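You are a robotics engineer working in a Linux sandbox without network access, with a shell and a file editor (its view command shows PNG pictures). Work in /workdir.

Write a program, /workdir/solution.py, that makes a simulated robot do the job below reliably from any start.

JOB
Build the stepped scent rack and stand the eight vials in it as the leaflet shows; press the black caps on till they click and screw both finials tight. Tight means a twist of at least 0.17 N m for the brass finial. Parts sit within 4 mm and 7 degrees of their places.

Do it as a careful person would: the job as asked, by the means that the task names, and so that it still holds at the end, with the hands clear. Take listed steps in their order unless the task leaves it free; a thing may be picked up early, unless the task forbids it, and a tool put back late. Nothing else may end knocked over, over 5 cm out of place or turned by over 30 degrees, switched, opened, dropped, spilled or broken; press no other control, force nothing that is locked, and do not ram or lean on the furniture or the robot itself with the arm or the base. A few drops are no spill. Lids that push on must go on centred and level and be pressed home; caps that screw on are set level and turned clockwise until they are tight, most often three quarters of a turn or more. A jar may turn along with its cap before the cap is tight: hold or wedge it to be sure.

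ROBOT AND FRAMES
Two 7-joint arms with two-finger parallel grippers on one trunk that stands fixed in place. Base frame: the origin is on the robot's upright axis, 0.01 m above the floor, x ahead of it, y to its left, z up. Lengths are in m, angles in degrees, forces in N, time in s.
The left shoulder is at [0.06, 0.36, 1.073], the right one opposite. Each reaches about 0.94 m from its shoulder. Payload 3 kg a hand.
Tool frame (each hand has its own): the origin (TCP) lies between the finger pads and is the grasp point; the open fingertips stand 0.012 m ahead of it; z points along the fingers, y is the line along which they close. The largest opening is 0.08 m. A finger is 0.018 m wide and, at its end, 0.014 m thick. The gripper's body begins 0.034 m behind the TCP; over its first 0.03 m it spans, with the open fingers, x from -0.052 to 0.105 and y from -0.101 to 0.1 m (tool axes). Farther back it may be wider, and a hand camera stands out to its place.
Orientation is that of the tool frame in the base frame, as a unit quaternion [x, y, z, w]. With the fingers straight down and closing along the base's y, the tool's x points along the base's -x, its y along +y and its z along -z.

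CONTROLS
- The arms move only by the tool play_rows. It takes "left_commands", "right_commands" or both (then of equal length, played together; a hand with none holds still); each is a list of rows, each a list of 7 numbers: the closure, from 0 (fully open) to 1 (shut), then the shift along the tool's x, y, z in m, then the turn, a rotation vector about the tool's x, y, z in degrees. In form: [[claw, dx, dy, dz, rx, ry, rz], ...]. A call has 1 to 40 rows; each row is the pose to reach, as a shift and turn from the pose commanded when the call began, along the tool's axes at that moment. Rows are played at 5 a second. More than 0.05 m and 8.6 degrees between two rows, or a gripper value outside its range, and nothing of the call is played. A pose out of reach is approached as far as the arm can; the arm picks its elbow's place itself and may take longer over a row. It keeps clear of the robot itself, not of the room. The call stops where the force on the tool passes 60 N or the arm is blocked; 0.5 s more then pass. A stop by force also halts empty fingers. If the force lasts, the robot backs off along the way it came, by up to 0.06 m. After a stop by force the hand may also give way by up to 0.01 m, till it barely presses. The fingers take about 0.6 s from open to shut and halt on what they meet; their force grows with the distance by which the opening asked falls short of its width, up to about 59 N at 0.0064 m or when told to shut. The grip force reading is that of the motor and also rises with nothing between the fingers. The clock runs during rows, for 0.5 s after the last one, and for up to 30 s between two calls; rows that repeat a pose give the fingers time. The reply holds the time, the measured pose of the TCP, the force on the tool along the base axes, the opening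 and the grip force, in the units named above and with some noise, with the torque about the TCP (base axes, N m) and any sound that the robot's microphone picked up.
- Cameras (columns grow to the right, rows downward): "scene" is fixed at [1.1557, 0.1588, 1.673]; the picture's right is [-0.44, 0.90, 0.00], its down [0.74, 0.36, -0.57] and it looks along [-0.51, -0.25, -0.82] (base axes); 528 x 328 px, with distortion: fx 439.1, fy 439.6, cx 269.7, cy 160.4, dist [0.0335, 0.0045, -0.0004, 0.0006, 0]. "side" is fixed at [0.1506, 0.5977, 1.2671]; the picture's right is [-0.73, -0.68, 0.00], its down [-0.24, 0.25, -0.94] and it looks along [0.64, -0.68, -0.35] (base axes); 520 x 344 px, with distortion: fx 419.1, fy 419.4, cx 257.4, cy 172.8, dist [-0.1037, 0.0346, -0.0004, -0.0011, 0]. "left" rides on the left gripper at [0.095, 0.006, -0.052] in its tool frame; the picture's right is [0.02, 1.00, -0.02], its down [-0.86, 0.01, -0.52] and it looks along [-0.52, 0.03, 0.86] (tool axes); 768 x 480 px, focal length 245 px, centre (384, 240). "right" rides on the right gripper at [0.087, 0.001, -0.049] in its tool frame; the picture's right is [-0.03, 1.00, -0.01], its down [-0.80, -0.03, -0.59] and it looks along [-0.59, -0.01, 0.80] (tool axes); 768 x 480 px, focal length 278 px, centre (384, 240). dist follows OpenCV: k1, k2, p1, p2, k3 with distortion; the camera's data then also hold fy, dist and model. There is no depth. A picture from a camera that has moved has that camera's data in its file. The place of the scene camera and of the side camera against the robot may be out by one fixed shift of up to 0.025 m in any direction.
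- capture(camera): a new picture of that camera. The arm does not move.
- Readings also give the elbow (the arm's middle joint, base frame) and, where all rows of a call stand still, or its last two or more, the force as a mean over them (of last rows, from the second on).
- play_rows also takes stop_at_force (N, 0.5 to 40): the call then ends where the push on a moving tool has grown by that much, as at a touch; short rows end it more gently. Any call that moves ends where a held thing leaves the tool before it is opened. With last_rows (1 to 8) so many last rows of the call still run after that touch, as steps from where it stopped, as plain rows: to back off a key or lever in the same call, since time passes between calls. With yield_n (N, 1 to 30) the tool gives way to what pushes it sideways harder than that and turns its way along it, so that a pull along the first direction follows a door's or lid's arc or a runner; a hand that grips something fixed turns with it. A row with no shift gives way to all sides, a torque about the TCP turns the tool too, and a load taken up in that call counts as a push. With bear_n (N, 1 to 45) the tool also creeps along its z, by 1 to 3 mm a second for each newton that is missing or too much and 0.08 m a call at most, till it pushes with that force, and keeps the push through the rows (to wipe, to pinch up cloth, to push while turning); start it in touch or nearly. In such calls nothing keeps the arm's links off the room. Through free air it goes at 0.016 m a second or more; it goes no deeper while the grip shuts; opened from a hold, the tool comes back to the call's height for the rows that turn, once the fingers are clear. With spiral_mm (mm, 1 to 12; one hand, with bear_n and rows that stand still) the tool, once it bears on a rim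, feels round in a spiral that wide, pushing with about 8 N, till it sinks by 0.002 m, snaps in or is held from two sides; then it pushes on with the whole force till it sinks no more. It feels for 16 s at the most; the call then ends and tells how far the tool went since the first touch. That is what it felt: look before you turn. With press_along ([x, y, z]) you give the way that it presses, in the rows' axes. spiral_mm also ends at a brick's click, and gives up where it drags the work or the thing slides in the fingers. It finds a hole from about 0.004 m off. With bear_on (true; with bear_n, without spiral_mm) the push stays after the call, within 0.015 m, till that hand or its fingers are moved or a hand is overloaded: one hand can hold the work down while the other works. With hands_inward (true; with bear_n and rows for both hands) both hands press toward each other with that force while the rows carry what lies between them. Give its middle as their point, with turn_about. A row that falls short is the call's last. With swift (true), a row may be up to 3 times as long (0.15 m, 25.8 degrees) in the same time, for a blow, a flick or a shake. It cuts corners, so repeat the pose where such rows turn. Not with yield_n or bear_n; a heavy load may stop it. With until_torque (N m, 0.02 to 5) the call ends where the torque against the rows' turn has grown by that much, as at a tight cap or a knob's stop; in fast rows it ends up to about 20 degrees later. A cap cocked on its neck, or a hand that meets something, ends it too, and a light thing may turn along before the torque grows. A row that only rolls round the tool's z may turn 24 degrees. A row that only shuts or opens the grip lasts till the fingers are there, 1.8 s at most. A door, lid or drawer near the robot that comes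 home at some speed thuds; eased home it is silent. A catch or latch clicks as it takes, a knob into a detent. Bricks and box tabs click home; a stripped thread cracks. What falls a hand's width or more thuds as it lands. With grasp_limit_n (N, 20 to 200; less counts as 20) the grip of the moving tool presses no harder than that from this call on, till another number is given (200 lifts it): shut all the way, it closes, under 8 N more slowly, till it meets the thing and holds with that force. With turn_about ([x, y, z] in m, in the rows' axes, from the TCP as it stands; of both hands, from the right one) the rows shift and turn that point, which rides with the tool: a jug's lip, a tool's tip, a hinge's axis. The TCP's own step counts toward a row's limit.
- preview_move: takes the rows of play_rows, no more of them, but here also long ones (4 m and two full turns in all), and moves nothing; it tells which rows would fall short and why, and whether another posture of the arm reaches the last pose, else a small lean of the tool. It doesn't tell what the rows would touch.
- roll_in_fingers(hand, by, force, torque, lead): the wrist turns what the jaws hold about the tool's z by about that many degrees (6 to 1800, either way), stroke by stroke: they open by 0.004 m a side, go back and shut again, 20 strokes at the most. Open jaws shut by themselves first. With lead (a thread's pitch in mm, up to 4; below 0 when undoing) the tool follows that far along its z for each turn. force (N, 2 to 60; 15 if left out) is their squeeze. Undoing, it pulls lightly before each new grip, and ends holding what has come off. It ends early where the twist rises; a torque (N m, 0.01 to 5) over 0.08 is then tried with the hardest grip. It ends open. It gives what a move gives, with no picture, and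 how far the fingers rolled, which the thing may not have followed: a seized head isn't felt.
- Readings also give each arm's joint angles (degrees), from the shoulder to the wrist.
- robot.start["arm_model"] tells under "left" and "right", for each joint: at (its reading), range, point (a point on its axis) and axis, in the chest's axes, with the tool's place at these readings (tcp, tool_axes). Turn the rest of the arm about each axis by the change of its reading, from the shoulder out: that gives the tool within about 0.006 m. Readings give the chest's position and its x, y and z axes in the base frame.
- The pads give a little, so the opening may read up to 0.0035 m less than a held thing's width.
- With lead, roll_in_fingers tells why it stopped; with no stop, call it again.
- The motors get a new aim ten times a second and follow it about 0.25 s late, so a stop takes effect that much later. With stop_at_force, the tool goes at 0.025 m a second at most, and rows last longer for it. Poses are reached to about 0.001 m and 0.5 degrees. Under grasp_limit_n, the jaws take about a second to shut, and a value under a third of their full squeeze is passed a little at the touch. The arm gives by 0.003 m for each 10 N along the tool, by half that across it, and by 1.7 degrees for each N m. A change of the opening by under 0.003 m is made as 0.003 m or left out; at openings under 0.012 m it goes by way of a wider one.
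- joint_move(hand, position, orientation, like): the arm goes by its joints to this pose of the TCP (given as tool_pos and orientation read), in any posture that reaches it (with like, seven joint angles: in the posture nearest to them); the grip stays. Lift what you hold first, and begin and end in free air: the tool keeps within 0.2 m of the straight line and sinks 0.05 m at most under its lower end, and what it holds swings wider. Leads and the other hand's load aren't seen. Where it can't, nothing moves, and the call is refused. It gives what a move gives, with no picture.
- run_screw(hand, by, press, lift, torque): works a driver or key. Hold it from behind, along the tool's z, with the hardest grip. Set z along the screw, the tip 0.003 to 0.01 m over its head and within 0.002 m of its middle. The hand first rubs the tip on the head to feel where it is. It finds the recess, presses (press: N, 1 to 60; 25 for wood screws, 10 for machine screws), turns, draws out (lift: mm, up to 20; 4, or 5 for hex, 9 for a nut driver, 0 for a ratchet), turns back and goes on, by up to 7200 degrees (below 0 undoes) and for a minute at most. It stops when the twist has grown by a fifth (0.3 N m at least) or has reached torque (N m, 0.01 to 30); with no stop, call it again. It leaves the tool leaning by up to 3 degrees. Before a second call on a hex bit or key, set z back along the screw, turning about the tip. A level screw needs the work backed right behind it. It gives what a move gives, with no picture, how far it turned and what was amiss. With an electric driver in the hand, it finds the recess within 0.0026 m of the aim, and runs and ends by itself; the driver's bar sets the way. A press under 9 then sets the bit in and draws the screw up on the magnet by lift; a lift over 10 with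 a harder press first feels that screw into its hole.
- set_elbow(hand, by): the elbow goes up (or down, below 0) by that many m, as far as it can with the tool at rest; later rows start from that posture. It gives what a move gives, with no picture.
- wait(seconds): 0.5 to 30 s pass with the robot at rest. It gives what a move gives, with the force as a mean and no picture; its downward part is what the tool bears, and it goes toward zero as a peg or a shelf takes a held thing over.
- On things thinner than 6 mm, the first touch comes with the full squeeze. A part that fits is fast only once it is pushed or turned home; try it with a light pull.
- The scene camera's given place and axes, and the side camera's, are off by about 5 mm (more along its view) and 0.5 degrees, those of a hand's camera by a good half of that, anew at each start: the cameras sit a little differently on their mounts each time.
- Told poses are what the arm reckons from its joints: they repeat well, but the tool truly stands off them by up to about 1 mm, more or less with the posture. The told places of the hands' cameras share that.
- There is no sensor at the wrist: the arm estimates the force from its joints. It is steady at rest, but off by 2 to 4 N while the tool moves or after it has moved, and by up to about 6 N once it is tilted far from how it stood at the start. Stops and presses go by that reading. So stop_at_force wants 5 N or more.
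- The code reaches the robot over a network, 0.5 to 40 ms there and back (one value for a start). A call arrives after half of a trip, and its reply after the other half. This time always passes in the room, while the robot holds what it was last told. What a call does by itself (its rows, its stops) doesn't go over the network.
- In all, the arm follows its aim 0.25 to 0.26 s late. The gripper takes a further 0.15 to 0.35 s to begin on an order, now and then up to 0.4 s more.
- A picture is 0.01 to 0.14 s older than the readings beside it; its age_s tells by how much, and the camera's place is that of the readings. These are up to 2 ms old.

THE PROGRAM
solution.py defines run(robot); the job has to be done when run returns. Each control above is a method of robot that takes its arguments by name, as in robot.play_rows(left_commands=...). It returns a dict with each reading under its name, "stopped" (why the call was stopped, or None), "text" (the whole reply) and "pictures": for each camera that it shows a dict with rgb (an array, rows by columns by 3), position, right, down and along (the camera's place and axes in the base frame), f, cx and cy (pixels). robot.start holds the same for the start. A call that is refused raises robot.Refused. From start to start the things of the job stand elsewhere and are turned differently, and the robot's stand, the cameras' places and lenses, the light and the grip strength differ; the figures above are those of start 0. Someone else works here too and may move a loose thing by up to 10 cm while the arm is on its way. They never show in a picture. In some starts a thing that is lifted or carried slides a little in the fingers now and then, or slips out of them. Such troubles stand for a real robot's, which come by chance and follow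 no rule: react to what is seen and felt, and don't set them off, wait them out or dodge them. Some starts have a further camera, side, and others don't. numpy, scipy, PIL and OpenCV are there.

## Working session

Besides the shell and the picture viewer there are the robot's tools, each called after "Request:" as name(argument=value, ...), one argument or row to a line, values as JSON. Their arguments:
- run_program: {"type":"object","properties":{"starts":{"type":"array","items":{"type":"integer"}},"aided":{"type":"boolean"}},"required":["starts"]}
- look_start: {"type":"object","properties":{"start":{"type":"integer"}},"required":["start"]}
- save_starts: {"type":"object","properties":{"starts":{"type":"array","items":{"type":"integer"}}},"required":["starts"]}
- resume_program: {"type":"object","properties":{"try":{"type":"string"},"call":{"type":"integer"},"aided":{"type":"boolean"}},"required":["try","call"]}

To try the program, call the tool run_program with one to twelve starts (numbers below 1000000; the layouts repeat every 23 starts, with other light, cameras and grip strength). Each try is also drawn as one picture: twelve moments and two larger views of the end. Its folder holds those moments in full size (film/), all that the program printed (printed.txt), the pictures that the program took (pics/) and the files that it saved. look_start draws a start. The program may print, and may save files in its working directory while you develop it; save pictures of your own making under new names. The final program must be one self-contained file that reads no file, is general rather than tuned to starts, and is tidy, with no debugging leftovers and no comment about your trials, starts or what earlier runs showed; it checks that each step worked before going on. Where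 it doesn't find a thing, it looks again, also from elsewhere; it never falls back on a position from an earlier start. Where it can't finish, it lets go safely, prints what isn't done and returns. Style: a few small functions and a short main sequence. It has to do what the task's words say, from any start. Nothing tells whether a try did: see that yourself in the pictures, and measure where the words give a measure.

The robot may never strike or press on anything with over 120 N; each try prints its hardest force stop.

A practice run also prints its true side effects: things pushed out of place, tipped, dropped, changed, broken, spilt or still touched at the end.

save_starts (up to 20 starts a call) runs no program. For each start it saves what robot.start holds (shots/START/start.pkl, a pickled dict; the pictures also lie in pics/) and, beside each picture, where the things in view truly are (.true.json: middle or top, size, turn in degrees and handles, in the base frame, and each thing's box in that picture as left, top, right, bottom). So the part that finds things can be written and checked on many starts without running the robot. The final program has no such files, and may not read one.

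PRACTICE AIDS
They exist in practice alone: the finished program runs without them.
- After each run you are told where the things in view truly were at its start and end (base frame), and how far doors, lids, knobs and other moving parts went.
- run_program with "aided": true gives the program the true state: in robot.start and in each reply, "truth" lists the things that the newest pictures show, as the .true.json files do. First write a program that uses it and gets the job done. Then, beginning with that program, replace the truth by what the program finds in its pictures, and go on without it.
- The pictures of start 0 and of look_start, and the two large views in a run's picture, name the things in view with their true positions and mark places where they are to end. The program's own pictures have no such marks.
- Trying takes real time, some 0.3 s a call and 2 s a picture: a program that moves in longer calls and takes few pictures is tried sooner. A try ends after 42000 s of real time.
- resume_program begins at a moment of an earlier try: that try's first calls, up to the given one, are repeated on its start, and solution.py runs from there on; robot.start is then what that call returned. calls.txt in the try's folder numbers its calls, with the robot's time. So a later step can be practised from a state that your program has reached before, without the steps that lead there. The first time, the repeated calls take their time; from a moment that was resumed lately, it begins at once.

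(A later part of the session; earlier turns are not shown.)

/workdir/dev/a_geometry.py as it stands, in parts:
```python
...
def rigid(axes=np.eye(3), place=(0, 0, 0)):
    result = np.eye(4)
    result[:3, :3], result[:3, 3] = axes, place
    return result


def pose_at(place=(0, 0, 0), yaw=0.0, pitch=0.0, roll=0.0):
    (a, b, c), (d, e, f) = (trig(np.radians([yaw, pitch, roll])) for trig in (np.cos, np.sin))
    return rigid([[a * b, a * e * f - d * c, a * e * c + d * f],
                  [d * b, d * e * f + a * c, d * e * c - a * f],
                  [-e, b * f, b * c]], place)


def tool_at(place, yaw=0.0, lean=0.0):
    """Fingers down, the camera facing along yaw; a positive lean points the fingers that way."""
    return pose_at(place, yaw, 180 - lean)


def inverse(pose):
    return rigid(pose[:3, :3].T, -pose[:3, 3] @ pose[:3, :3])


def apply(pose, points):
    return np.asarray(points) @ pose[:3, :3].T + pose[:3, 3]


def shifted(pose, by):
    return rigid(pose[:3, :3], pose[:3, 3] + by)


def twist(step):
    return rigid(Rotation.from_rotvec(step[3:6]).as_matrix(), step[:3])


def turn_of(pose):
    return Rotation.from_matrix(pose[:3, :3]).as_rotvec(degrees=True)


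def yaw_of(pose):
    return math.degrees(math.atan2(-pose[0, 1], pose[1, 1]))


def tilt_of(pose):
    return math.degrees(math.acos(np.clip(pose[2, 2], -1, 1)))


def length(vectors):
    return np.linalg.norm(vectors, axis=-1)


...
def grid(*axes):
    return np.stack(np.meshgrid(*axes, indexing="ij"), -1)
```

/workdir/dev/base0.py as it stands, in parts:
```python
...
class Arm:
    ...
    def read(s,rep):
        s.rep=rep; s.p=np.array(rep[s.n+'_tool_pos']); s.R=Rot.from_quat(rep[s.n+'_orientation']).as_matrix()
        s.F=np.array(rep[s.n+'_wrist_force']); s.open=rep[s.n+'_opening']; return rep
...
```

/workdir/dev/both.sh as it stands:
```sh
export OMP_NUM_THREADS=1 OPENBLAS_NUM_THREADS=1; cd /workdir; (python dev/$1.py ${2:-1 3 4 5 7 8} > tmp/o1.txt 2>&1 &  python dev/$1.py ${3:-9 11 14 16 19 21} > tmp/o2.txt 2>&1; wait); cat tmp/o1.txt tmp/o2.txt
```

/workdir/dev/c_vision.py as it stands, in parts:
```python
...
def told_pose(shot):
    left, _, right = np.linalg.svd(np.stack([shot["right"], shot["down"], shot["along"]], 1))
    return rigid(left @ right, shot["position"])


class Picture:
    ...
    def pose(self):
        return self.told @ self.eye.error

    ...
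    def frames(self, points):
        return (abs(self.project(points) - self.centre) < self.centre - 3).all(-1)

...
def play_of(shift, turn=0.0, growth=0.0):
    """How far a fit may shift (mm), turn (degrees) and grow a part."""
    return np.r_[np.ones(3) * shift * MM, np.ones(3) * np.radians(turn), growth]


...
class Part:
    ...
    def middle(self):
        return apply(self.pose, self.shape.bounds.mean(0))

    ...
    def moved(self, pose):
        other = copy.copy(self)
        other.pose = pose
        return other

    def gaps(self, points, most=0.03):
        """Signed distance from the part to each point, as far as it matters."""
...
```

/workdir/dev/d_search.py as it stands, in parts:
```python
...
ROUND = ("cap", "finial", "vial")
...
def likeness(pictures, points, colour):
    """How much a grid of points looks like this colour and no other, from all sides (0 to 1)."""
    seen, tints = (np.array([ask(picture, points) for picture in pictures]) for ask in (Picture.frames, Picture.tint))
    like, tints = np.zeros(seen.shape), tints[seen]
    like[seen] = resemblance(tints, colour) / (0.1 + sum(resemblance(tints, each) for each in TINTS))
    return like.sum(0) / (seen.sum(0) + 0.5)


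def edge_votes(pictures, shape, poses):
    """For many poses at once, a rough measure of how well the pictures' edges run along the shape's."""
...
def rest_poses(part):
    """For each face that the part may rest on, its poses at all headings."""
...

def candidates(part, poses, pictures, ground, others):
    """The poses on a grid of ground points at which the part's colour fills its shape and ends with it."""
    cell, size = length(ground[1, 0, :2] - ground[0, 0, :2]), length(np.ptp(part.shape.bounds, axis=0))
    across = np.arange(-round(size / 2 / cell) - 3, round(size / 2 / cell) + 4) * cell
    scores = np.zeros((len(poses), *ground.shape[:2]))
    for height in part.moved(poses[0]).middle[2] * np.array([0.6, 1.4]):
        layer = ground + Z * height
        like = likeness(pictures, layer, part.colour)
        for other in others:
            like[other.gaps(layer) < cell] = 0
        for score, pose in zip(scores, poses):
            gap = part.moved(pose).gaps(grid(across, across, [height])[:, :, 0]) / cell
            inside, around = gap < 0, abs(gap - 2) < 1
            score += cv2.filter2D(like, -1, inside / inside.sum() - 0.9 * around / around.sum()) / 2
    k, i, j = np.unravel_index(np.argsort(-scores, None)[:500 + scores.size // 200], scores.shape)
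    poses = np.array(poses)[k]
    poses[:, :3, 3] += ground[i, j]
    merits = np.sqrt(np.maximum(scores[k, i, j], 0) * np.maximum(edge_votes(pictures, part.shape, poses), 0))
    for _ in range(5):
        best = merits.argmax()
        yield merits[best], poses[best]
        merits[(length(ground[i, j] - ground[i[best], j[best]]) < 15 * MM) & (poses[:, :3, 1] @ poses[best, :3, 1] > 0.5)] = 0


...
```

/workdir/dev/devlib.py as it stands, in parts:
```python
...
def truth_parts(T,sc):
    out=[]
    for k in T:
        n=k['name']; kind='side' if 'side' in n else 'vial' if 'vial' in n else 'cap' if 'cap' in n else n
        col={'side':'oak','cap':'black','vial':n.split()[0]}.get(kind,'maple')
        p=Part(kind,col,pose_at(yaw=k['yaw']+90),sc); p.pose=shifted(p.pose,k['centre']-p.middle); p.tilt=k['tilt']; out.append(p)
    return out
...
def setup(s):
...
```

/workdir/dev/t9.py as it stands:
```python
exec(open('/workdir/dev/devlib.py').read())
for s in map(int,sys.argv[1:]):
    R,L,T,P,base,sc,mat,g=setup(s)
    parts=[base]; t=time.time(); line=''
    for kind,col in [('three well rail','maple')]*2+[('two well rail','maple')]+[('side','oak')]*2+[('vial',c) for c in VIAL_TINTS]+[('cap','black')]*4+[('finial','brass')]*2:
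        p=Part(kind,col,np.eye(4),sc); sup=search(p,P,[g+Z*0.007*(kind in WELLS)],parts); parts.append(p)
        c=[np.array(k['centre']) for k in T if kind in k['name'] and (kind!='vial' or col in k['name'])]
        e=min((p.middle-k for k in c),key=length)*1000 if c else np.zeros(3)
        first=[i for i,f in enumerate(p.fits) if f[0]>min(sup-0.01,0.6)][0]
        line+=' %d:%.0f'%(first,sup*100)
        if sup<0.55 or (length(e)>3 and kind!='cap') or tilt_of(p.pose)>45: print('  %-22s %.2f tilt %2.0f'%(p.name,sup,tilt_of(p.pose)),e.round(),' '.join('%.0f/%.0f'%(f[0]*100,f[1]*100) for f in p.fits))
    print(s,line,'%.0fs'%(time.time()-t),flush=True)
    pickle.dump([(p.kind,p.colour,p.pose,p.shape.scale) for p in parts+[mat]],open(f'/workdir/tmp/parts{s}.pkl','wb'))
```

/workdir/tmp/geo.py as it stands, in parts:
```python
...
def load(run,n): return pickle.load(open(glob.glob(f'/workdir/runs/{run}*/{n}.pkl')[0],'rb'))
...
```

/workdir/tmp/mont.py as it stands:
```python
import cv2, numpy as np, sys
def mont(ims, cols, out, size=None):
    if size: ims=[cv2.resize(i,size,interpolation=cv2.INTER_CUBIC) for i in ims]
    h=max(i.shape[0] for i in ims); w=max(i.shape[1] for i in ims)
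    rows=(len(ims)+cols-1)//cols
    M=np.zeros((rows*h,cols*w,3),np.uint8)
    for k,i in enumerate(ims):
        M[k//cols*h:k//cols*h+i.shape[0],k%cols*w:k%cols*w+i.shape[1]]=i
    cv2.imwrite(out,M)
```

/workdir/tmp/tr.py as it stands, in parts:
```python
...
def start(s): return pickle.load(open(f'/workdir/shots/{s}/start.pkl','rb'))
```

```bash
cd /workdir && python - <<'E'
p='/workdir/dev/d_search.py'; s=open(p).read()
a=s.index('def candidates')
s=s[:a]+'''def candidates(part, pictures, ground, others):
    """Poses on a grid of ground points at which the part's colour fills its shape and edges bound it."""
    cell, size = length(ground[1, 0, :2] - ground[0, 0, :2]), length(np.ptp(part.shape.bounds, axis=0))
    across = np.arange(-round(size / 2 / cell) - 3, round(size / 2 / cell) + 4) * cell
    layer, section = ground + 9 * MM * Z, grid(across, across, [9 * MM])[:, :, 0]
    like = likeness(pictures, layer, part.colour)
    for other in others:
        like[other.gaps(layer) < cell] = 0
    for poses in rest_poses(part):
        zones = [(gap < 0, abs(gap / cell - 2) < 1) for gap in (part.moved(pose).gaps(section) for pose in poses)]
        scores = np.array([cv2.filter2D(like, -1, inside / inside.sum() - 0.9 * rim / rim.sum()) for inside, rim in zones])
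        k, i, j = np.unravel_index(np.argsort(-scores, None)[:400 + scores.size // 300], scores.shape)
        poses, places = np.array(poses)[k], ground[i, j]
        poses[:, :3, 3] += places
        merits = np.sqrt(np.maximum(scores[k, i, j], 0) * np.maximum(edge_votes(pictures, part.shape, poses), 0))
        for _ in range(6):
            best = merits.argmax()
            yield merits[best], poses[best]
            merits[(length(places - places[best]) < 3.5 * cell) & (poses[:, :3, 1] @ poses[best, :3, 1] > 0.5)] = 0


def settle(part, pictures, others, shift=4.0):
    """Fits a loose part, which is free to turn only in the ways that its resting face allows."""
    turn = {"base": (0, 0, 3), "side": (1.5, 0.5, 3)}.get(part.kind, 10 if part.kind in ROUND else (2, 10, 3))
    play = play_of(shift, turn, 0.03 * (part.kind == "base"))
    return [fit(part, pictures, play, others) for _ in range(2)][-1]


def search(part, pictures, grounds, others=()):
    """Moves the part to where the pictures show it best; returns how well they do (0 to 1)."""
    others = [other for other in others if other is not part]
    found = sorted((each for ground in grounds for each in candidates(part, pictures, ground, others)), key=lambda c: -c[0])
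    trials = [(merit, part.moved(pose)) for merit, pose in found[:8] if merit >= 0.6 * found[0][0]]
    part.fits = [(settle(trial, pictures, others), merit, trial) for merit, trial in trials]
    support, merit, best = max(part.fits, key=lambda each: each[0] + each[1])
    part.pose, part.shape = best.pose, best.shape
    return support * (merit > 0.1)
'''
open(p,'w').write(s)
p='/workdir/dev/t9.py'; s=open(p).read()
s=s.replace("tilt_of(p.pose)>45","(tilt_of(p.pose)>6 and kind not in WELLS)").replace("' %d:%.0f'%(first,sup*100)","' %d:%.0f/%.0f'%(first,sup*100,p.fits[first][1]*100)")
open(p,'w').write(s)
E
bash dev/both.sh t9 "1 3 4 5 7"
```

```text
  brass finial           0.64 tilt  8 [0. 0. 0.] 64/36 50/25
  brass finial           0.50 tilt  6 [0. 0. 0.] 50/25
1  0:68/29 0:69/27 0:68/31 0:66/19 1:71/17 0:79/19 0:77/26 0:76/28 0:66/19 0:75/23 0:73/34 0:75/26 0:73/25 0:71/27 0:64/27 0:61/27 0:64/20 0:64/36 0:50/25 18s
  brass finial           0.49 tilt 17 [0. 0. 0.] 49/22 45/20 48/19 46/14 42/14 37/13
3  0:79/41 2:83/28 0:80/39 0:70/21 0:68/19 0:70/34 0:72/24 0:78/35 0:69/31 0:66/19 0:74/33 0:76/34 0:77/30 0:79/35 0:76/35 0:72/35 0:66/34 0:74/33 0:49/22 19s
4  0:80/36 0:76/36 0:69/33 0:73/17 0:75/16 0:76/35 0:85/22 0:81/30 0:79/23 0:81/25 0:78/36 0:79/34 0:78/14 0:80/31 0:77/31 0:74/30 0:75/27 0:73/34 0:70/33 20s
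5  0:72/32 0:66/29 0:70/35 0:66/16 1:69/15 0:78/37 0:73/25 0:80/32 0:75/36 0:79/30 0:76/31 0:75/34 0:69/25 0:74/36 0:77/32 0:78/31 0:70/29 0:71/30 0:63/23 19s
  brass finial           0.67 tilt 25 [0. 0. 0.] 67/23 42/18 47/18 41/15
7  0:78/39 0:79/33 0:76/36 0:68/19 0:72/18 0:72/33 0:80/20 0:74/34 0:72/37 0:75/35 0:72/24 0:72/28 0:73/26 0:79/35 0:75/35 0:74/35 0:80/19 0:68/23 0:67/23 21s
  red vial               0.63 tilt 87 [-0.  0. -0.] 63/28 31/22 51/21 44/18 34/18 35/18
  brass finial           0.52 tilt 102 [0. 0. 0.] 43/16 45/15 46/15 52/14 25/14 27/14 27/14 40/10
9  0:79/40 0:78/35 0:77/32 0:66/20 0:73/20 0:63/28 0:70/27 0:77/36 0:72/34 0:72/33 0:74/21 0:70/36 0:74/27 0:76/36 0:80/31 0:78/31 0:77/31 0:76/34 3:52/14 19s
  black cap              0.65 tilt  8 [-0.  0.  1.] 62/28 65/27 54/24 52/23 59/23 54/22 54/22 54/22
11  0:74/35 0:69/29 0:72/35 0:57/16 0:60/17 0:64/30 0:68/28 0:66/28 0:67/29 0:65/24 0:63/34 0:62/27 0:66/28 0:69/30 0:66/29 0:65/28 0:62/28 0:70/38 0:62/33 20s
  brass finial           0.51 tilt 32 [0. 0. 0.] 51/26 41/18 41/17 42/16
14  0:70/39 0:67/31 0:72/35 0:65/21 0:68/21 0:73/36 0:71/31 0:74/36 0:71/34 0:74/28 0:69/36 0:69/25 0:66/14 0:76/32 0:76/31 0:73/31 0:77/24 0:67/39 0:51/26 21s
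  oak side               0.28 tilt  3 [-145.  -84.   -6.] 26/19 28/19 27/18 27/18 25/17 27/16
  orange vial            0.52 tilt  1 [-0. -1.  2.] 52/15 39/10 29/10 42/10 27/9
  purple vial            0.52 tilt  1 [-1. -1.  2.] 52/20 36/13
16  0:68/35 0:60/35 0:61/36 0:60/20 1:28/19 0:63/32 0:52/15 0:60/31 0:66/27 0:67/33 0:66/35 0:52/20 0:56/21 0:73/33 0:70/31 0:67/30 0:69/26 0:65/33 0:61/32 21s
19  0:79/33 0:82/30 0:82/39 0:77/20 0:78/19 0:77/42 0:73/24 0:83/27 0:76/15 0:76/22 0:79/31 0:81/42 0:83/36 0:89/35 0:90/32 0:84/32 0:86/28 0:77/24 0:71/24 21s
21  0:77/33 2:83/25 0:74/31 0:75/20 0:74/18 0:72/29 0:80/27 0:81/29 0:72/33 0:77/23 0:77/36 0:76/40 0:76/27 0:86/34 0:82/34 0:85/31 0:79/31 0:75/33 0:68/23 16s
```

```bash
cd /workdir && cat > dev/t14.py <<'E'
exec(open('/workdir/dev/devlib.py').read())
for s in map(int,sys.argv[1:]):
    R,L,T,P,base,sc,mat,g=setup(s)
    for nm,Q in (('R',R[3:]),('L',L)):
        tp=[p for p in truth_parts(T,sc) if p.tilt<5]; E=[];S=[]
        for p in tp:
            if sum(length(q.pose[:3,3]-p.middle)<0.33 and q.frames(p.middle) for q in Q)<2: continue
            m=p.middle; S.append(settle(p,Q,tp+[base])); E.append((p.middle-m)*1000)
        e=Q[0].eye.error
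        print(s,nm,len(S),'sup',np.median(S).round(2),'bias',np.median(E,0).round(1),'sd',np.std(E,0).round(1),'err',(e[:3,3]*1000).round(1),turn_of(e).round(2))
E
bash dev/both.sh t14
```

```text
1 R 7 sup 0.86 bias [ 0.2 -0.1  0.2] sd [0.5 0.6 0.5] err [ 0.2 -2.6 -4.3] [ 0.01 -0.33  0.1 ]
1 L 10 sup 0.78 bias [ 0.1  0.3 -2.1] sd [1.  0.9 0.5] err [ 1.   2.4 -3.8] [0.56 0.18 0.61]
3 R 4 sup 0.89 bias [ 0.2  0.1 -0.2] sd [0.1 0.2 0.5] err [-1.9  2.2 -4. ] [-0.11 -0.16 -0.35]
3 L 11 sup 0.72 bias [0.8 0.  0.6] sd [0.5 0.3 0.5] err [-1.1  1.  -5.2] [-0.17 -0.16 -0.26]
4 R 6 sup 0.85 bias [ 0.5 -0.2 -0.3] sd [0.2 0.5 0.5] err [-2.8 -3.7  0.8] [ 0.    0.18 -0.21]
4 L 11 sup 0.8 bias [0.2 0.4 0.1] sd [0.4 0.3 0.4] err [2.7 0.7 0. ] [-0.21 -0.15  0.07]
5 R 5 sup 0.87 bias [ 0.2 -0.1 -0.2] sd [0.3 0.2 0.3] err [-3.2 -0.4  1.1] [ 0.13 -0.01  0.01]
5 L 11 sup 0.8 bias [ 0.8  0.1 -0.4] sd [0.6 0.5 0.5] err [-1.  -2.1  5.1] [0.05 0.33 0.08]
7 R 7 sup 0.85 bias [ 0.1  0.3 -0.2] sd [0.3 0.3 0.7] err [ 0.3 -1.6  1.3] [-0.24  0.19  0.28]
7 L 11 sup 0.76 bias [-0.3  0.5  1.8] sd [0.4 0.4 0.9] err [-0.7 -0.6 -0.4] [-0.23  0.2  -0.27]
8 R 7 sup 0.68 bias [ 0.5  0.5 -1.4] sd [0.2 0.1 0.5] err [ 0.6 -3.4 -5.8] [ 0.19 -0.35 -0.14]
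8 L 7 sup 0.67 bias [-0.3  3.   3.3] sd [0.9 1.4 0.3] err [-3.9 -0.5 -1.7] [ 0.35  0.51 -1.3 ]
9 R 4 sup 0.8 bias [-0.   0.3 -0.5] sd [0.2 0.4 0.3] err [-0.5  1.8 -4.3] [0.32 0.07 0.03]
9 L 11 sup 0.78 bias [0.2 0.3 1. ] sd [0.3 0.3 0.7] err [-0.3  0.1 -0.6] [ 0.14 -0.07 -0.01]
11 R 7 sup 0.72 bias [-0.4  1.  -0.7] sd [0.4 0.4 0.5] err [ 0.5 -0.7 -1.8] [ 0.02 -0.33 -0.08]
11 L 10 sup 0.66 bias [-0.   0.   0.5] sd [0.4 0.4 0.4] err [-1.5 -1.  -1.8] [ 0.07  0.21 -0.17]
14 R 6 sup 0.76 bias [ 0.6  0.5 -1.3] sd [0.4 0.9 0.8] err [-2.1 -0.   0.4] [0.28 0.19 0.04]
14 L 11 sup 0.76 bias [ 0.3  0.2 -0.1] sd [0.5 0.5 0.8] err [1.3 2.2 2.3] [-0.21  0.03  0.11]
16 R 5 sup 0.75 bias [ 0.2  0.7 -0.3] sd [0.3 0.7 0.8] err [ 2.3 -1.1  0.8] [-0.04  0.04 -0.13]
16 L 12 sup 0.75 bias [ 0.4 -1.1  1.8] sd [0.6 0.3 0.5] err [ 0.9 -1.9  0.2] [-0.19 -0.32  0.09]
19 R 8 sup 0.86 bias [ 0.6 -0.3 -0.7] sd [0.3 0.4 0.9] err [ 0.2 -0.1 -2.4] [-0.19 -0.14  0.4 ]
19 L 7 sup 0.84 bias [ 0.3 -1.3  1.5] sd [0.3 0.2 0.2] err [ 1.3 -0.4 -0.3] [ 0.06 -0.05  0.21]
21 R 5 sup 0.83 bias [ 0.6  0.2 -0.1] sd [0.4 0.4 0.5] err [-2.5 -0.3  4.1] [ 0.12 -0.03  0.22]
21 L 11 sup 0.79 bias [ 0.3 -0.3 -0.2] sd [0.2 0.3 0.3] err [-1.3  0.   4.5] [-0.12  0.14 -0.23]
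```

```bash
cd /workdir
cat > dev/e_arm.py <<'E'
# ---------------------------------------------------------------- arms

OPEN = 0.08


class Arm:
    def __init__(self, robot, name):
        self.robot, self.name, self.sign = robot, name, 1 if name == "left" else -1
        self.shoulder = np.add(robot.start["chest position"], (0.06, 0.36 * self.sign, 0))
        self.read(robot.start)
        self.width, self.load = min(self.opening, OPEN), None
        self.eye = Eye(inverse(self.pose) @ told_pose(robot.capture(camera=name)["pictures"][name]))

    def read(self, reply):
        place, turn, self.force, self.moment, self.opening = (
            np.array(reply[f"{self.name}_{key}"]) for key in ("tool_pos", "orientation", "wrist_force", "moment", "opening"))
        self.pose = rigid(Rotation.from_quat(turn).as_matrix(), place)
        return reply

    def stretch(self, pose):
        """By how much the arm is too short for a tool pose, and the angle of its last joint from mid range."""
        x, y, z = apply(inverse(pose), self.shoulder) + 0.207 * Z
        return math.hypot(z, math.hypot(x, y) - 0.088) - 0.712, (math.degrees(math.atan2(y, x)) + 45 * self.sign + 180) % 360 - 180

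    def play(self, poses, **how):
        steps = [inverse(self.pose) @ pose for pose in poses]
        rows = [np.r_[1 - self.width / OPEN, step[:3, 3], turn_of(step)].tolist() for step in steps]
        return self.read(self.robot.play_rows(**{f"{self.name}_commands": rows}, **how))

    def line(self, start, end, step=0.04):
        """Tool poses along a straight way, rolling the way round that the wrist allows."""
        x, y, _ = (inverse(start) @ end)[:3, 0]
        roll = self.stretch(start)[1] - self.stretch(end)[1]
        roll += (math.degrees(math.atan2(y, x)) - roll + 180) % 360 - 180
        rest = inverse(start) @ end @ pose_at(yaw=-roll)
        count = 1 + int(max(length(rest[:3, 3]) / step, length(turn_of(rest) + roll * Z) / 8))
        whole = np.r_[rest[:3, 3], np.radians(turn_of(rest))]
        return [start @ twist(share * whole) @ pose_at(yaw=share * roll) for share in np.linspace(0, 1, count + 1)[1:]]

    def move(self, *stations, step=0.04, **how):
        poses = [pose for start, end in zip((self.pose, *stations), stations) for pose in self.line(start, end, step)]
        for first in range(0, len(poses), 20):
            reply = self.play(poses[first:first + 20], **how)
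            if reply["stopped"]:
                break
        return reply

    def grip(self, width, **how):
        self.width = width
        return self.play([self.pose], **how)

    def picture(self):
        return Picture(self.robot.capture(camera=self.name)["pictures"][self.name], self.eye, self.opening)


E
cat > dev/xlib.py <<'E'

import pickle
np.set_printoptions(precision=2,suppress=True,linewidth=170)
def load_parts(s): return [Part(*a) for a in pickle.load(open(f'/workdir/tmp/parts{s}.pkl','rb'))]
def say(tag,A,ref,rep=None):
    d=inverse(ref)@A.pose
    extra=''
    if rep is not None:
        known=('time:','left_','right_','chest','left j','right j')
        extra=' | '.join(l for l in rep['text'].split('\n') if not l.startswith(known))
    print('%-10s'%tag,(A.pose[:3,3]-ref[:3,3])*1000,turn_of(d).round(1),'F',A.force.round(1),'M',A.moment.round(3).tolist(),'o %.1f'%(A.opening*1000),extra[:400])
def exact(A,T):
    A.move(T)
    for k in range(2): A.move(T)
def up(T,h): return shifted(T,Z*h)
def over(A,T,z):
    A.move(up(A.pose,z-A.pose[2,3]),up(T,z-T[2,3]),T); exact(A,T)
def snap(A,name):
    p=dict(A.robot.capture(camera=A.name)['pictures'][A.name]); p['open']=float(A.opening); pickle.dump(p,open(name+'.pkl','wb'))
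E
cat > dev/x1.py <<'E'
def run(robot):
    A=Arm(robot,'right'); P=load_parts(19); base=P[0]; z0=base.pose[2,3]
    sides=sorted([p for p in P if p.kind=='side'],key=lambda p:p.middle[1])
    for side,y,off in zip(sides,(-SPAN,SPAN),(0,0.002)):
        side.pose=pose_at(side.pose[:3,3],yaw_of(side.pose))
        g=tool_at(np.array([30,0,78])*side.shape.size,0,0)
        A.width=0.026
        T=side.pose@g; over(A,up(T,0.04),z0+0.2); say('above',A,T)
        say('down',A,T,A.move(T,stop_at_force=8)); say('grip',A,T,A.grip(0))
        G=base.at(0,y,BASE_TOP)@g
        over(A,shifted(G,(0,off,0.004)),z0+0.21); say('hover',A,G); snap(A,f'h{y:.0f}')
        say('touch',A,G,A.move(up(A.pose,-0.02),step=0.002,stop_at_force=6))
        if off: say('spiral',A,G,A.play([A.pose]*5,bear_n=12,spiral_mm=4))
        for f in (10,20,35): say(f'bear{f}',A,G,A.play([A.pose]*6,bear_n=f))
        say('wait',A,G,A.read(robot.wait(seconds=0.5)))
        if not off:
            for k in range(3): say('pull',A,G,A.move(up(A.pose,0.002)))
            say('bear',A,G,A.play([A.pose]*8,bear_n=35))
        say('open',A,G,A.grip(0.03)); A.move(up(A.pose,0.06)); snap(A,f'd{y:.0f}')
    rails=sorted([p for p in P if p.kind in WELLS],key=lambda p:(p.kind,p.middle[0]))
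    for rail,(x,top),off in zip(rails,STEPS,(0,0.002,0)):
        rail.pose=pose_at(rail.pose[:3,3],yaw_of(rail.pose))
        g=tool_at(np.array([0,0,12])*side.shape.size,0,0)
        A.width=0.046
        T=rail.pose@g; over(A,up(T,0.03),z0+0.2); say('above',A,T)
        say('down',A,T,A.move(T,stop_at_force=8)) if False else None
        break
E
cat dev/[a-z]_*.py dev/xlib.py dev/x1.py > solution.py
```

```text
(no output)
```

Request:
run_program(
  starts=[19],
  aided=true,
)

```text
start 19: the program ran to its end; ended at 82 s after 52 calls; force stops 0; side effects: none; picture: runs/007_start19/film.png
truly, at the start (base frame, m): stepped side middle [0.796, -0.203, 0.887], turned 84.0 degrees; stepped side middle [0.814, -0.14, 0.887], turned 83.0 degrees; three well rail middle [0.799, -0.58, 0.85], turned 74.0 degrees; red essence vial middle [0.681, -0.102, 0.861], turned -66.0 degrees; purple essence vial middle [0.737, -0.089, 0.861], turned -59.0 degrees; teal essence vial middle [0.761, -0.036, 0.861], turned 48.0 degrees; three well rail middle [0.648, -0.595, 0.85], turned 90.0 degrees; yellow essence vial middle [0.819, -0.074, 0.861], turned -78.0 degrees; pink essence vial middle [0.708, -0.143, 0.861], turned -88.0 degrees; blue essence vial middle [0.696, -0.011, 0.861], turned 2.0 degrees; two well rail middle [0.736, -0.575, 0.85], turned -104.0 degrees; orange essence vial middle [0.869, -0.067, 0.861], turned -113.0 degrees; green essence vial middle [0.842, -0.1, 0.861], turned 112.0 degrees; black pin cap middle [0.646, -0.168, 0.836], turned -170.0 degrees; black pin cap middle [0.652, -0.254, 0.844], turned 132.0 degrees; black pin cap middle [0.691, -0.18, 0.844], turned -59.0 degrees
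truly, at the end (base frame, m): stepped side middle [0.778, -0.435, 0.892], turned -96.0 degrees; stepped side middle [0.792, -0.268, 0.898], turned -96.0 degrees; three well rail middle [0.799, -0.58, 0.85], turned 74.0 degrees; red essence vial middle [0.681, -0.102, 0.861], turned -66.0 degrees; purple essence vial middle [0.737, -0.089, 0.861], turned -59.0 degrees; teal essence vial middle [0.762, -0.036, 0.861], turned 48.0 degrees; three well rail middle [0.648, -0.595, 0.85], turned 90.0 degrees; yellow essence vial middle [0.819, -0.074, 0.861], turned -78.0 degrees; pink essence vial middle [0.708, -0.143, 0.861], turned -88.0 degrees; blue essence vial middle [0.696, -0.011, 0.861], turned 2.0 degrees; two well rail middle [0.736, -0.575, 0.85], turned -104.0 degrees; orange essence vial middle [0.869, -0.067, 0.861], turned -113.0 degrees; green essence vial middle [0.842, -0.1, 0.861], turned 112.0 degrees; black pin cap middle [0.646, -0.168, 0.836], turned -170.0 degrees; black pin cap middle [0.652, -0.254, 0.844], turned 132.0 degrees; black pin cap middle [0.692, -0.18, 0.844], turned -59.0 degrees
ol changed by as much as was asked; the commanded pose now lies on the row's line, as far along as the tool got
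bear10     [  0.49   0.18 -10.39] [-0.1 -0.3  0.2] F [-2.7  0.4  9.6] M [-0.17, 0.04, -0.03] o 8.4 
bear20     [  0.89   0.08 -10.39] [-0.1 -0.3  0.2] F [-5.7  0.8 18.9] M [-0.15, 0.2, -0.03] o 8.4 
bear35     [  1.79  -0.02 -11.19] [-0.1 -1.1  0. ] F [-8.9  1.6 33.9] M [-0.21, 0.08, 0.0] o 8.4 
wait       [  2.19  -0.12 -11.19] [-0.1 -1.1  0. ] F [-7.4  1.5 33.6] M [-0.21, 0.05, 0.01] o 8.4 
pull       [  2.29  -0.02 -11.19] [-0.1 -1.1  0. ] F [-5.4  0.5 30.2] M [-0.22, 0.0, 0.01] o 8.4 
pull       [  2.29  -0.02 -11.19] [-0.1 -1.1  0. ] F [-4.2  0.4 27.1] M [-0.22, -0.02, 0.02] o 8.4 
pull       [  2.39  -0.12 -10.99] [-0.1 -1.1  0. ] F [-3.2  0.3 24.1] M [-0.22, -0.08, 0.03] o 8.4 
bear       [  2.69  -0.22 -11.09] [-0.1 -1.1  0. ] F [-6.5  0.8 35.1] M [-0.21, 0.1, 0.04] o 8.4 
open       [  2.69  -0.32 -11.09] [-0.1 -1.1  0. ] F [0.6 0.5 0.3] M [-0.2, -0.01, 0.0] o 29.6 
above      [ 0.06  0.21 39.95] [-0.1  0.1 -0. ] F [ 2.9  0.  -0.2] M [-0.02, 0.38, -0.01] o 25.6 
down       [0.36 0.61 0.05] [-0.1  0.1 -0. ] F [0.3 0.8 1.7] M [-0.08, 0.03, 0.14] o 25.6 
grip       [0.36 0.91 0.15] [ 0.   0.2 -0.1] F [0.4 1.5 1.5] M [-0.01, 0.0, 0.19] o 9.2 
hover      [-0.14  1.83  4.21] [ 0.1 -0.2  0. ] F [ 0.7 -0.1 -0.3] M [-0.16, 0.18, 0.14] o 9.2 
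touch      [ 0.06  1.83 -0.59] [ 0.1  0.2 -0.1] F [ 1.4 -0.3  1.7] M [-0.13, 0.1, 0.13] o 9.2 stopped in row 6 (right hand): the force on the tool changed by as much as was asked; the commanded pose now lies on the row's line, as far along as the tool got
spiral     [ 2.46  1.13 -8.99] [ 0.4  4.9 -0.1] F [-0.3 -1.3  1.7] M [0.08, 0.06, 0.02] o 9.2 the right tool went since the first touch: [0.0022, -0.0009, -0.0079] | stopped in row 5 (right hand): it sank and bears again, or is held from two sides; the commanded pose is now the measured one
bear10     [ 2.66  1.33 -9.09] [ 0.2  4.8 -0.1] F [-2.7 -1.7 10.3] M [0.05, 0.15, -0.02] o 9.2 
bear20     [ 2.56  1.63 -9.29] [ 0.1  4.2 -0.1] F [-3.7 -1.8 20. ] M [0.16, 0.11, -0.01] o 9.2 
bear35     [ 3.16  1.73 -9.19] [-0.   4.  -0.1] F [-4.3 -2.8 36.2] M [0.17, 0.32, 0.03] o 9.2 
wait       [ 3.26  1.73 -9.29] [ 0.1  3.9 -0.1] F [-3.7 -2.7 35.9] M [0.12, 0.28, -0.07] o 9.2 
open       [ 3.86  1.03 -9.59] [ 0.1  3.9 -0.1] F [-0.2 -1.2  0.4] M [0.15, 0.08, 0.05] o 30.4 
above      [-0.13  0.64 30.68] [-0.1  0.1 -0.2] F [-1.7 -0.1 -0.9] M [-0.07, -0.14, -0.12] o 46.4
```

```bash
cd /workdir && head -5 runs/007_start19/printed.txt | cut -c1-130; cat > dev/v.py <<'E'
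exec(open('/workdir/dev/devlib.py').read())
d=sys.argv[1]; zoom=float(sys.argv[2]); ims=[]
for n in sys.argv[3:]:
    p=pickle.load(open(glob.glob(f'/workdir/runs/{d}*/{n}.pkl')[0],'rb')); im=p['rgb'][::-1,::-1,::-1]
    A=np.array([[zoom,0,240-zoom*384],[0,zoom,190-zoom*230]],float)
    ims.append(cv2.warpAffine(im.copy(),A,(480,380),flags=cv2.INTER_CUBIC))
mont(ims,3,'/workdir/tmp/m1.png')
E
python dev/v.py 007 1.2 h-90 d-90 d90
```

```text
above      [-0.17 -0.18 39.57] [ 0.1 -0.   0.1] F [0.  0.5 2.1] M [-0.08, -0.03, 0.05] o 26.0 
down       [ 0.53 -0.08  0.27] [-0.4 -0.2  0.1] F [1.6 1.  1.8] M [-0.12, 0.31, 0.06] o 26.0 
grip       [0.63 0.02 0.27] [-0.4 -0.2  0.1] F [1.9 1.3 2. ] M [-0.07, 0.28, 0.1] o 8.4 
hover      [ 0.69 -0.22  4.41] [-0.  -0.2  0.2] F [ 0.5 -0.4 -0.4] M [-0.03, 0.09, -0.05] o 8.4 
touch      [  0.39   0.18 -10.29] [-0.1 -0.2  0.2] F [0.6 0.5 0.5] M [-0.18, -0.05, -0.04] o 8.4 stopped in row 10 (right hand): t
```

View /workdir/tmp/m1.png

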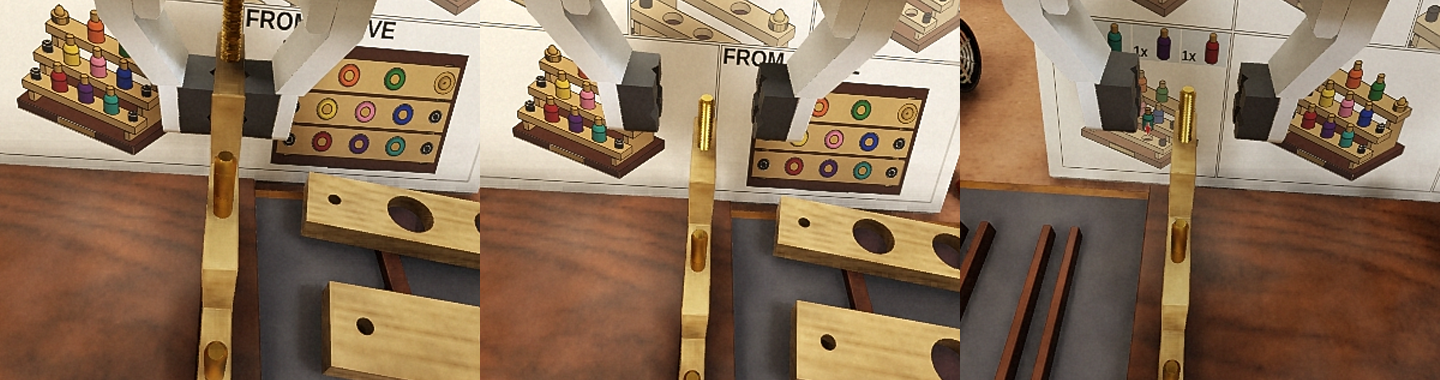

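```bash
cd /workdir && cat > dev/x1.py <<'E'
def run(robot):
    A=Arm(robot,'right'); P=load_parts(19); base=P[0]; z0=base.pose[2,3]; S=base.shape.size
    sides=sorted([p for p in P if p.kind=='side'],key=lambda p:p.middle[1])
    for side,y in zip(sides,(-SPAN,SPAN)):
        side.pose=pose_at(side.pose[:3,3],yaw_of(side.pose))
        g=tool_at(np.array([30,0,78])*S,0,0)
        A.width=0.026
        T=side.pose@g; over(A,up(T,0.04),z0+0.2); A.move(T,stop_at_force=8); A.grip(0)
        G=base.at(0,y,BASE_TOP)@g
        over(A,up(G,0.004),z0+0.21)
        A.move(up(A.pose,-0.02),step=0.002,stop_at_force=6); say('touch',A,G)
        A.grip(0.03); A.move(up(A.pose,0.06))
    rails=sorted([p for p in P if p.kind in WELLS],key=lambda p:(p.kind,p.middle[0]))
    for k,(rail,(x,top),lean) in enumerate(zip(rails,STEPS,(25,0,14))):
        rail.pose=pose_at(rail.pose[:3,3],yaw_of(rail.pose))
        w=WELLS[rail.kind][:2]
        g=tool_at(np.array([0,np.mean(w),RAIL_TOP])*S,0,lean)@pose_at((0,0,-0.007))
        A.width=(w[1]-w[0])*S-0.014
        T=rail.pose@g; over(A,up(T,0.012),z0+0.2); say('above',A,T)
        A.move(up(T,-0.01),step=0.002,stop_at_force=6); say('down',A,T); snap(A,f'a{k}')
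        A.move(up(A.pose,0.0007)); say('grip',A,T,A.grip(0))
        g=inverse(rail.pose)@up(T,A.pose[2,3]-T[2,3])
        say('lift',A,T,A.move(up(A.pose,0.05))); snap(A,f'b{k}')
        G=base.at(x,0,SLOT_FLOOR+top)@g
        over(A,up(G,0.028),z0+0.2); say('hover',A,G); snap(A,f'c{k}')
        A.move(up(A.pose,-0.035),step=0.002,stop_at_force=6); say('touch',A,G)
        A.grip((w[1]-w[0])*S-0.014); A.move(up(A.pose,0.06)); snap(A,f'd{k}')
E
cat dev/[a-z]_*.py dev/xlib.py dev/x1.py > solution.py
```

```text
(no output)
```

Request:
run_program(
  starts=[19],
  aided=true,
)

```text
start 19: the program ran to its end; ended at 116 s after 88 calls; force stops 0; side effects: none; picture: runs/008_start19/film.png
truly, at the start (base frame, m): stepped side middle [0.796, -0.203, 0.887], turned 84.0 degrees; stepped side middle [0.814, -0.14, 0.887], turned 83.0 degrees; three well rail middle [0.799, -0.58, 0.85], turned 74.0 degrees; red essence vial middle [0.681, -0.102, 0.861], turned -66.0 degrees; purple essence vial middle [0.737, -0.089, 0.861], turned -59.0 degrees; teal essence vial middle [0.761, -0.036, 0.861], turned 48.0 degrees; three well rail middle [0.648, -0.595, 0.85], turned 90.0 degrees; yellow essence vial middle [0.819, -0.074, 0.861], turned -78.0 degrees; pink essence vial middle [0.708, -0.143, 0.861], turned -88.0 degrees; blue essence vial middle [0.696, -0.011, 0.861], turned 2.0 degrees; two well rail middle [0.736, -0.575, 0.85], turned -104.0 degrees; orange essence vial middle [0.869, -0.067, 0.861], turned -113.0 degrees; green essence vial middle [0.842, -0.1, 0.861], turned 112.0 degrees; black pin cap middle [0.646, -0.168, 0.836], turned -170.0 degrees; black pin cap middle [0.652, -0.254, 0.844], turned 132.0 degrees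; black pin cap middle [0.691, -0.18, 0.844], turned -59.0 degrees
truly, at the end (base frame, m): stepped side middle [0.775, -0.439, 0.892], turned -96.0 degrees; stepped side middle [0.788, -0.267, 0.898], turned -96.0 degrees; three well rail middle [0.782, -0.35, 0.915], turned 85.0 degrees; red essence vial middle [0.681, -0.102, 0.861], turned -66.0 degrees; purple essence vial middle [0.737, -0.089, 0.861], turned -59.0 degrees; teal essence vial middle [0.761, -0.036, 0.861], turned 48.0 degrees; three well rail middle [0.745, -0.351, 0.892], turned 85.0 degrees; yellow essence vial middle [0.819, -0.074, 0.861], turned -78.0 degrees; pink essence vial middle [0.708, -0.143, 0.861], turned -88.0 degrees; blue essence vial middle [0.696, -0.011, 0.861], turned 2.0 degrees; two well rail middle [0.823, -0.354, 0.938], turned -94.0 degrees; orange essence vial middle [0.869, -0.067, 0.861], turned -113.0 degrees; green essence vial middle [0.842, -0.1, 0.861], turned 112.0 degrees; black pin cap middle [0.646, -0.168, 0.836], turned -170.0 degrees; black pin cap middle [0.652, -0.254, 0.844], turned 132.0 degrees; black pin cap middle [0.691, -0.18, 0.844], turned -59.0 degrees
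touch      [  0.29   0.18 -10.49] [-0.1 -0.2  0.2] F [0.5 0.7 0.2] M [-0.18, -0.09, -0.05] o 8.4 
touch      [ 0.76  0.03 -1.49] [-0.6  0.3  0. ] F [0.6 1.  0.1] M [-0.14, -0.02, -0.09] o 8.4 
above      [ 0.04  0.7  12.48] [ 0.1 -0.1 -0. ] F [ 1.1 -0.5 -0.3] M [0.03, 0.22, 0.12] o 29.6 
down       [ 0.04  0.4  -0.72] [ 0.1 -0.1 -0. ] F [0.5 0.4 1.1] M [-0.06, 0.21, 0.15] o 29.6 
grip       [-0.26 -0.1  -0.72] [-0.1  0.   0.1] F [-0.4  0.   0.7] M [-0.07, 0.04, 0.14] o 20.0 
lift       [-0.06  0.   49.08] [-0.1  0.2  0.1] F [ 0.6  0.7 -1.3] M [-0.19, -0.02, 0.22] o 20.0 
hover      [ 0.19  0.04 28.  ] [-0.   0.1  0.2] F [ 0.7 -0.8  7. ] M [0.6, -0.04, 0.05] o 20.0 
touch      [-0.31 -0.06 19.2 ] [-0.3  0.3  0.6] F [ 0.9 -2.2  4. ] M [0.52, 0.13, 0.26] o 20.0 
above      [-0.78 -0.16 11.35] [-0.1 -0.1 -0.6] F [-0.4 -1.4 -1. ] M [0.12, 0.08, 0.03] o 31.2 
down       [ 0.92  0.24 -5.05] [-0.1 -0.1  0. ] F [-0.2 -1.1  0.6] M [-0.03, -0.03, -0.02] o 31.2 
grip       [ 0.82  0.04 -5.05] [-0.1 -0.1  0. ] F [-0.1 -1.1  0.2] M [-0.02, -0.02, -0.02] o 20.0 
lift       [ 0.52 -0.16 45.65] [-0.1  0.   0. ] F [ 1.4 -1.   0.1] M [-0.03, 0.21, 0.05] o 20.0 
hover      [-0.38 -0.49 27.1 ] [-0.2  0.1  0. ] F [ 1.1 -0.1  0.1] M [-0.12, 0.2, 0.03] o 20.0 
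touch      [ 0.12 -0.29 24.3 ] [-0.1  0.3 -0.3] F [1.7 0.2 1.1] M [-0.1, 0.22, 0.06] o 20.0 
above      [ 0.26 -0.85 11.84] [0.1 0.5 0.2] F [ 1.9 -0.3  0.9] M [-0.15, 0.22, 0.1] o 38.0 
down       [ 0.06 -0.15 -2.56] [ 0.4 -0.   0.2] F [ 0.2 -0.9  2.2] M [-0.08, 0.16, 0.11] o 38.0 
grip       [ 0.06 -0.35 -1.46] [-0.1 -0.2  0.3] F [-0.2 -0.5  1.6] M [-0.12, 0.13, 0.05] o 27.2 
lift       [-0.94  0.25 47.44] [-0.2  0.   0.2] F [-1.  -0.4 -1.8] M [-0.07, -0.02, 0.08] o 27.2 
hover      [-0.42 -0.84 28.34] [-0. -0. -0.] F [ 1.  -0.6  0.4] M [0.1, 0.23, 0.19] o 27.2 
touch      [-0.72 -0.04 22.84] [-0.6 -0.2 -0.1] F [-0.8 -1.7  1.6] M [0.16, -0.11, 0.16] o 27.2
```

```bash
cd /workdir && python dev/v.py 008 0.65 a0 b0 c0 d0 c1 d2
```

```text
(no output)
```

View /workdir/tmp/m1.png

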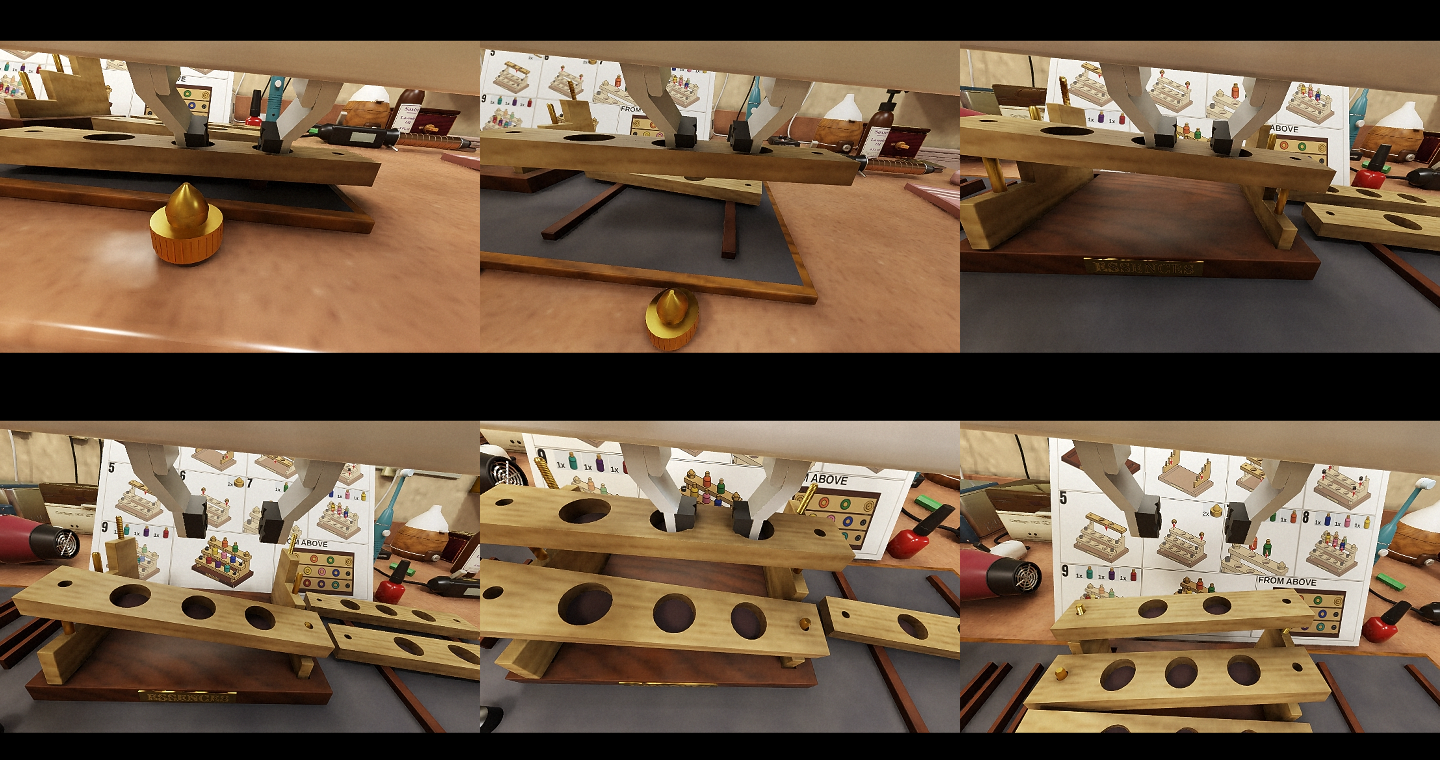

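```bash
cd /workdir && python dev/v.py 007 2 h-90 h90; python - <<'E'
exec(open('/workdir/dev/devlib.py').read())
for p in load_parts(19)[:6]: print(p.name,p.middle,yaw_of(p.pose),tilt_of(p.pose))
E
```

```text
walnut base [ 0.7836 -0.3526  0.8467] -5.681940426584333 1.2074182697257333e-06
maple three well rail [ 0.6482 -0.5953  0.8504] -0.01816564186354223 0.31245862256097173
maple three well rail [ 0.7991 -0.5803  0.8513] -15.039503446976608 0.4829966457747184
maple two well rail [ 0.7365 -0.5753  0.8508] -13.91912256424292 1.4397131688063234
oak side [ 0.7957 -0.2042  0.8878] 174.1479120248615 0.2103182693230478
oak side [ 0.814  -0.1417  0.8872] 172.75024040922594 0.25505708970382973
```

View /workdir/tmp/m1.png

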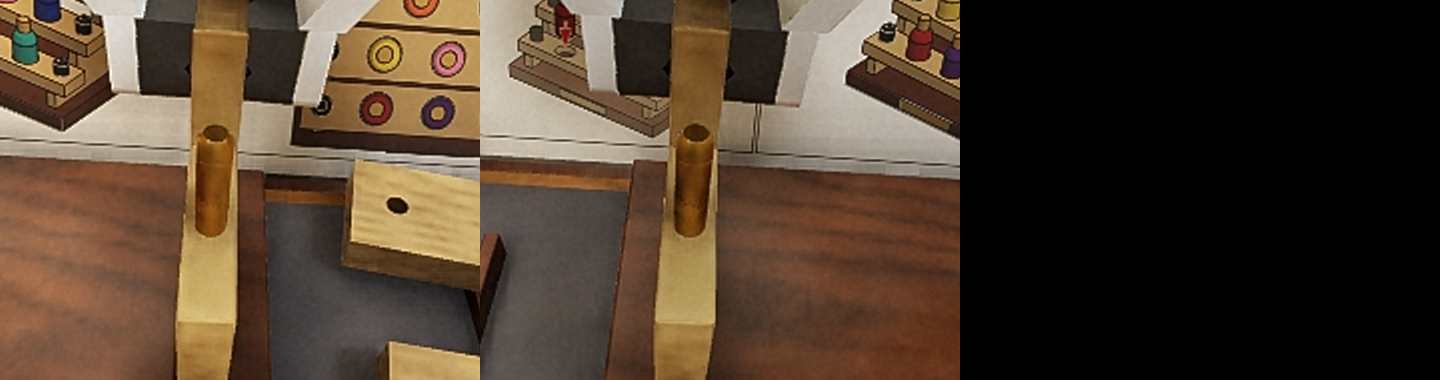

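```bash
cd /workdir && cat > dev/x2.py <<'E'
def run(robot):
    A=Arm(robot,'right')
    aim=A.pose
    def go(T,n=1,hold=0,**k):
        nonlocal aim
        w=inverse(aim)@T; w=np.r_[w[:3,3],turn_of(w)]
        rows=[[0.5,*(w*min(1,(i+1)/n)).tolist()] for i in range(n+hold)]
        r=A.read(robot.play_rows(right_commands=rows,**k)); aim=T; return r
    def e(T): return '%5.1f %4.1f %4.1f |'%tuple((A.pose[:3,3]-T[:3,3])*1000)
    for P,yaw,lean in (((0.78,-0.3,1.05),0,0),((0.7,-0.15,1.05),40,10),((0.8,-0.2,1.05),-10,20)):
        T=tool_at(P,yaw,lean)
        go(T,10); out='hold  '+e(T)
        for k in range(5): go(T); out+=e(T)
        print(out,turn_of(inverse(T)@A.pose))
        out='x+.5  '
        for k in range(6): go(shifted(aim,X*0.0005)); out+=e(T)
        print(out); out='y+.5  '
        for k in range(6): go(shifted(aim,Y*0.0005)); out+=e(T)
        print(out); out='x-1   '
        for k in range(3): go(shifted(aim,-X*0.001)); out+=e(T)
        for k in range(3): go(shifted(aim,-Y*0.001)); out+=e(T)
        print(out); out='z-5   '
        for k in range(6): go(shifted(aim,-Z*0.005),2,stop_at_force=8); out+=e(aim)
        print(out); out='z+-3  '
        for k in range(6): go(shifted(aim,Z*0.003*(-1)**k),2); out+=e(aim)
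        print(out)
E
cat dev/[a-z]_*.py dev/xlib.py dev/x2.py > solution.py
```

```text
(no output)
```

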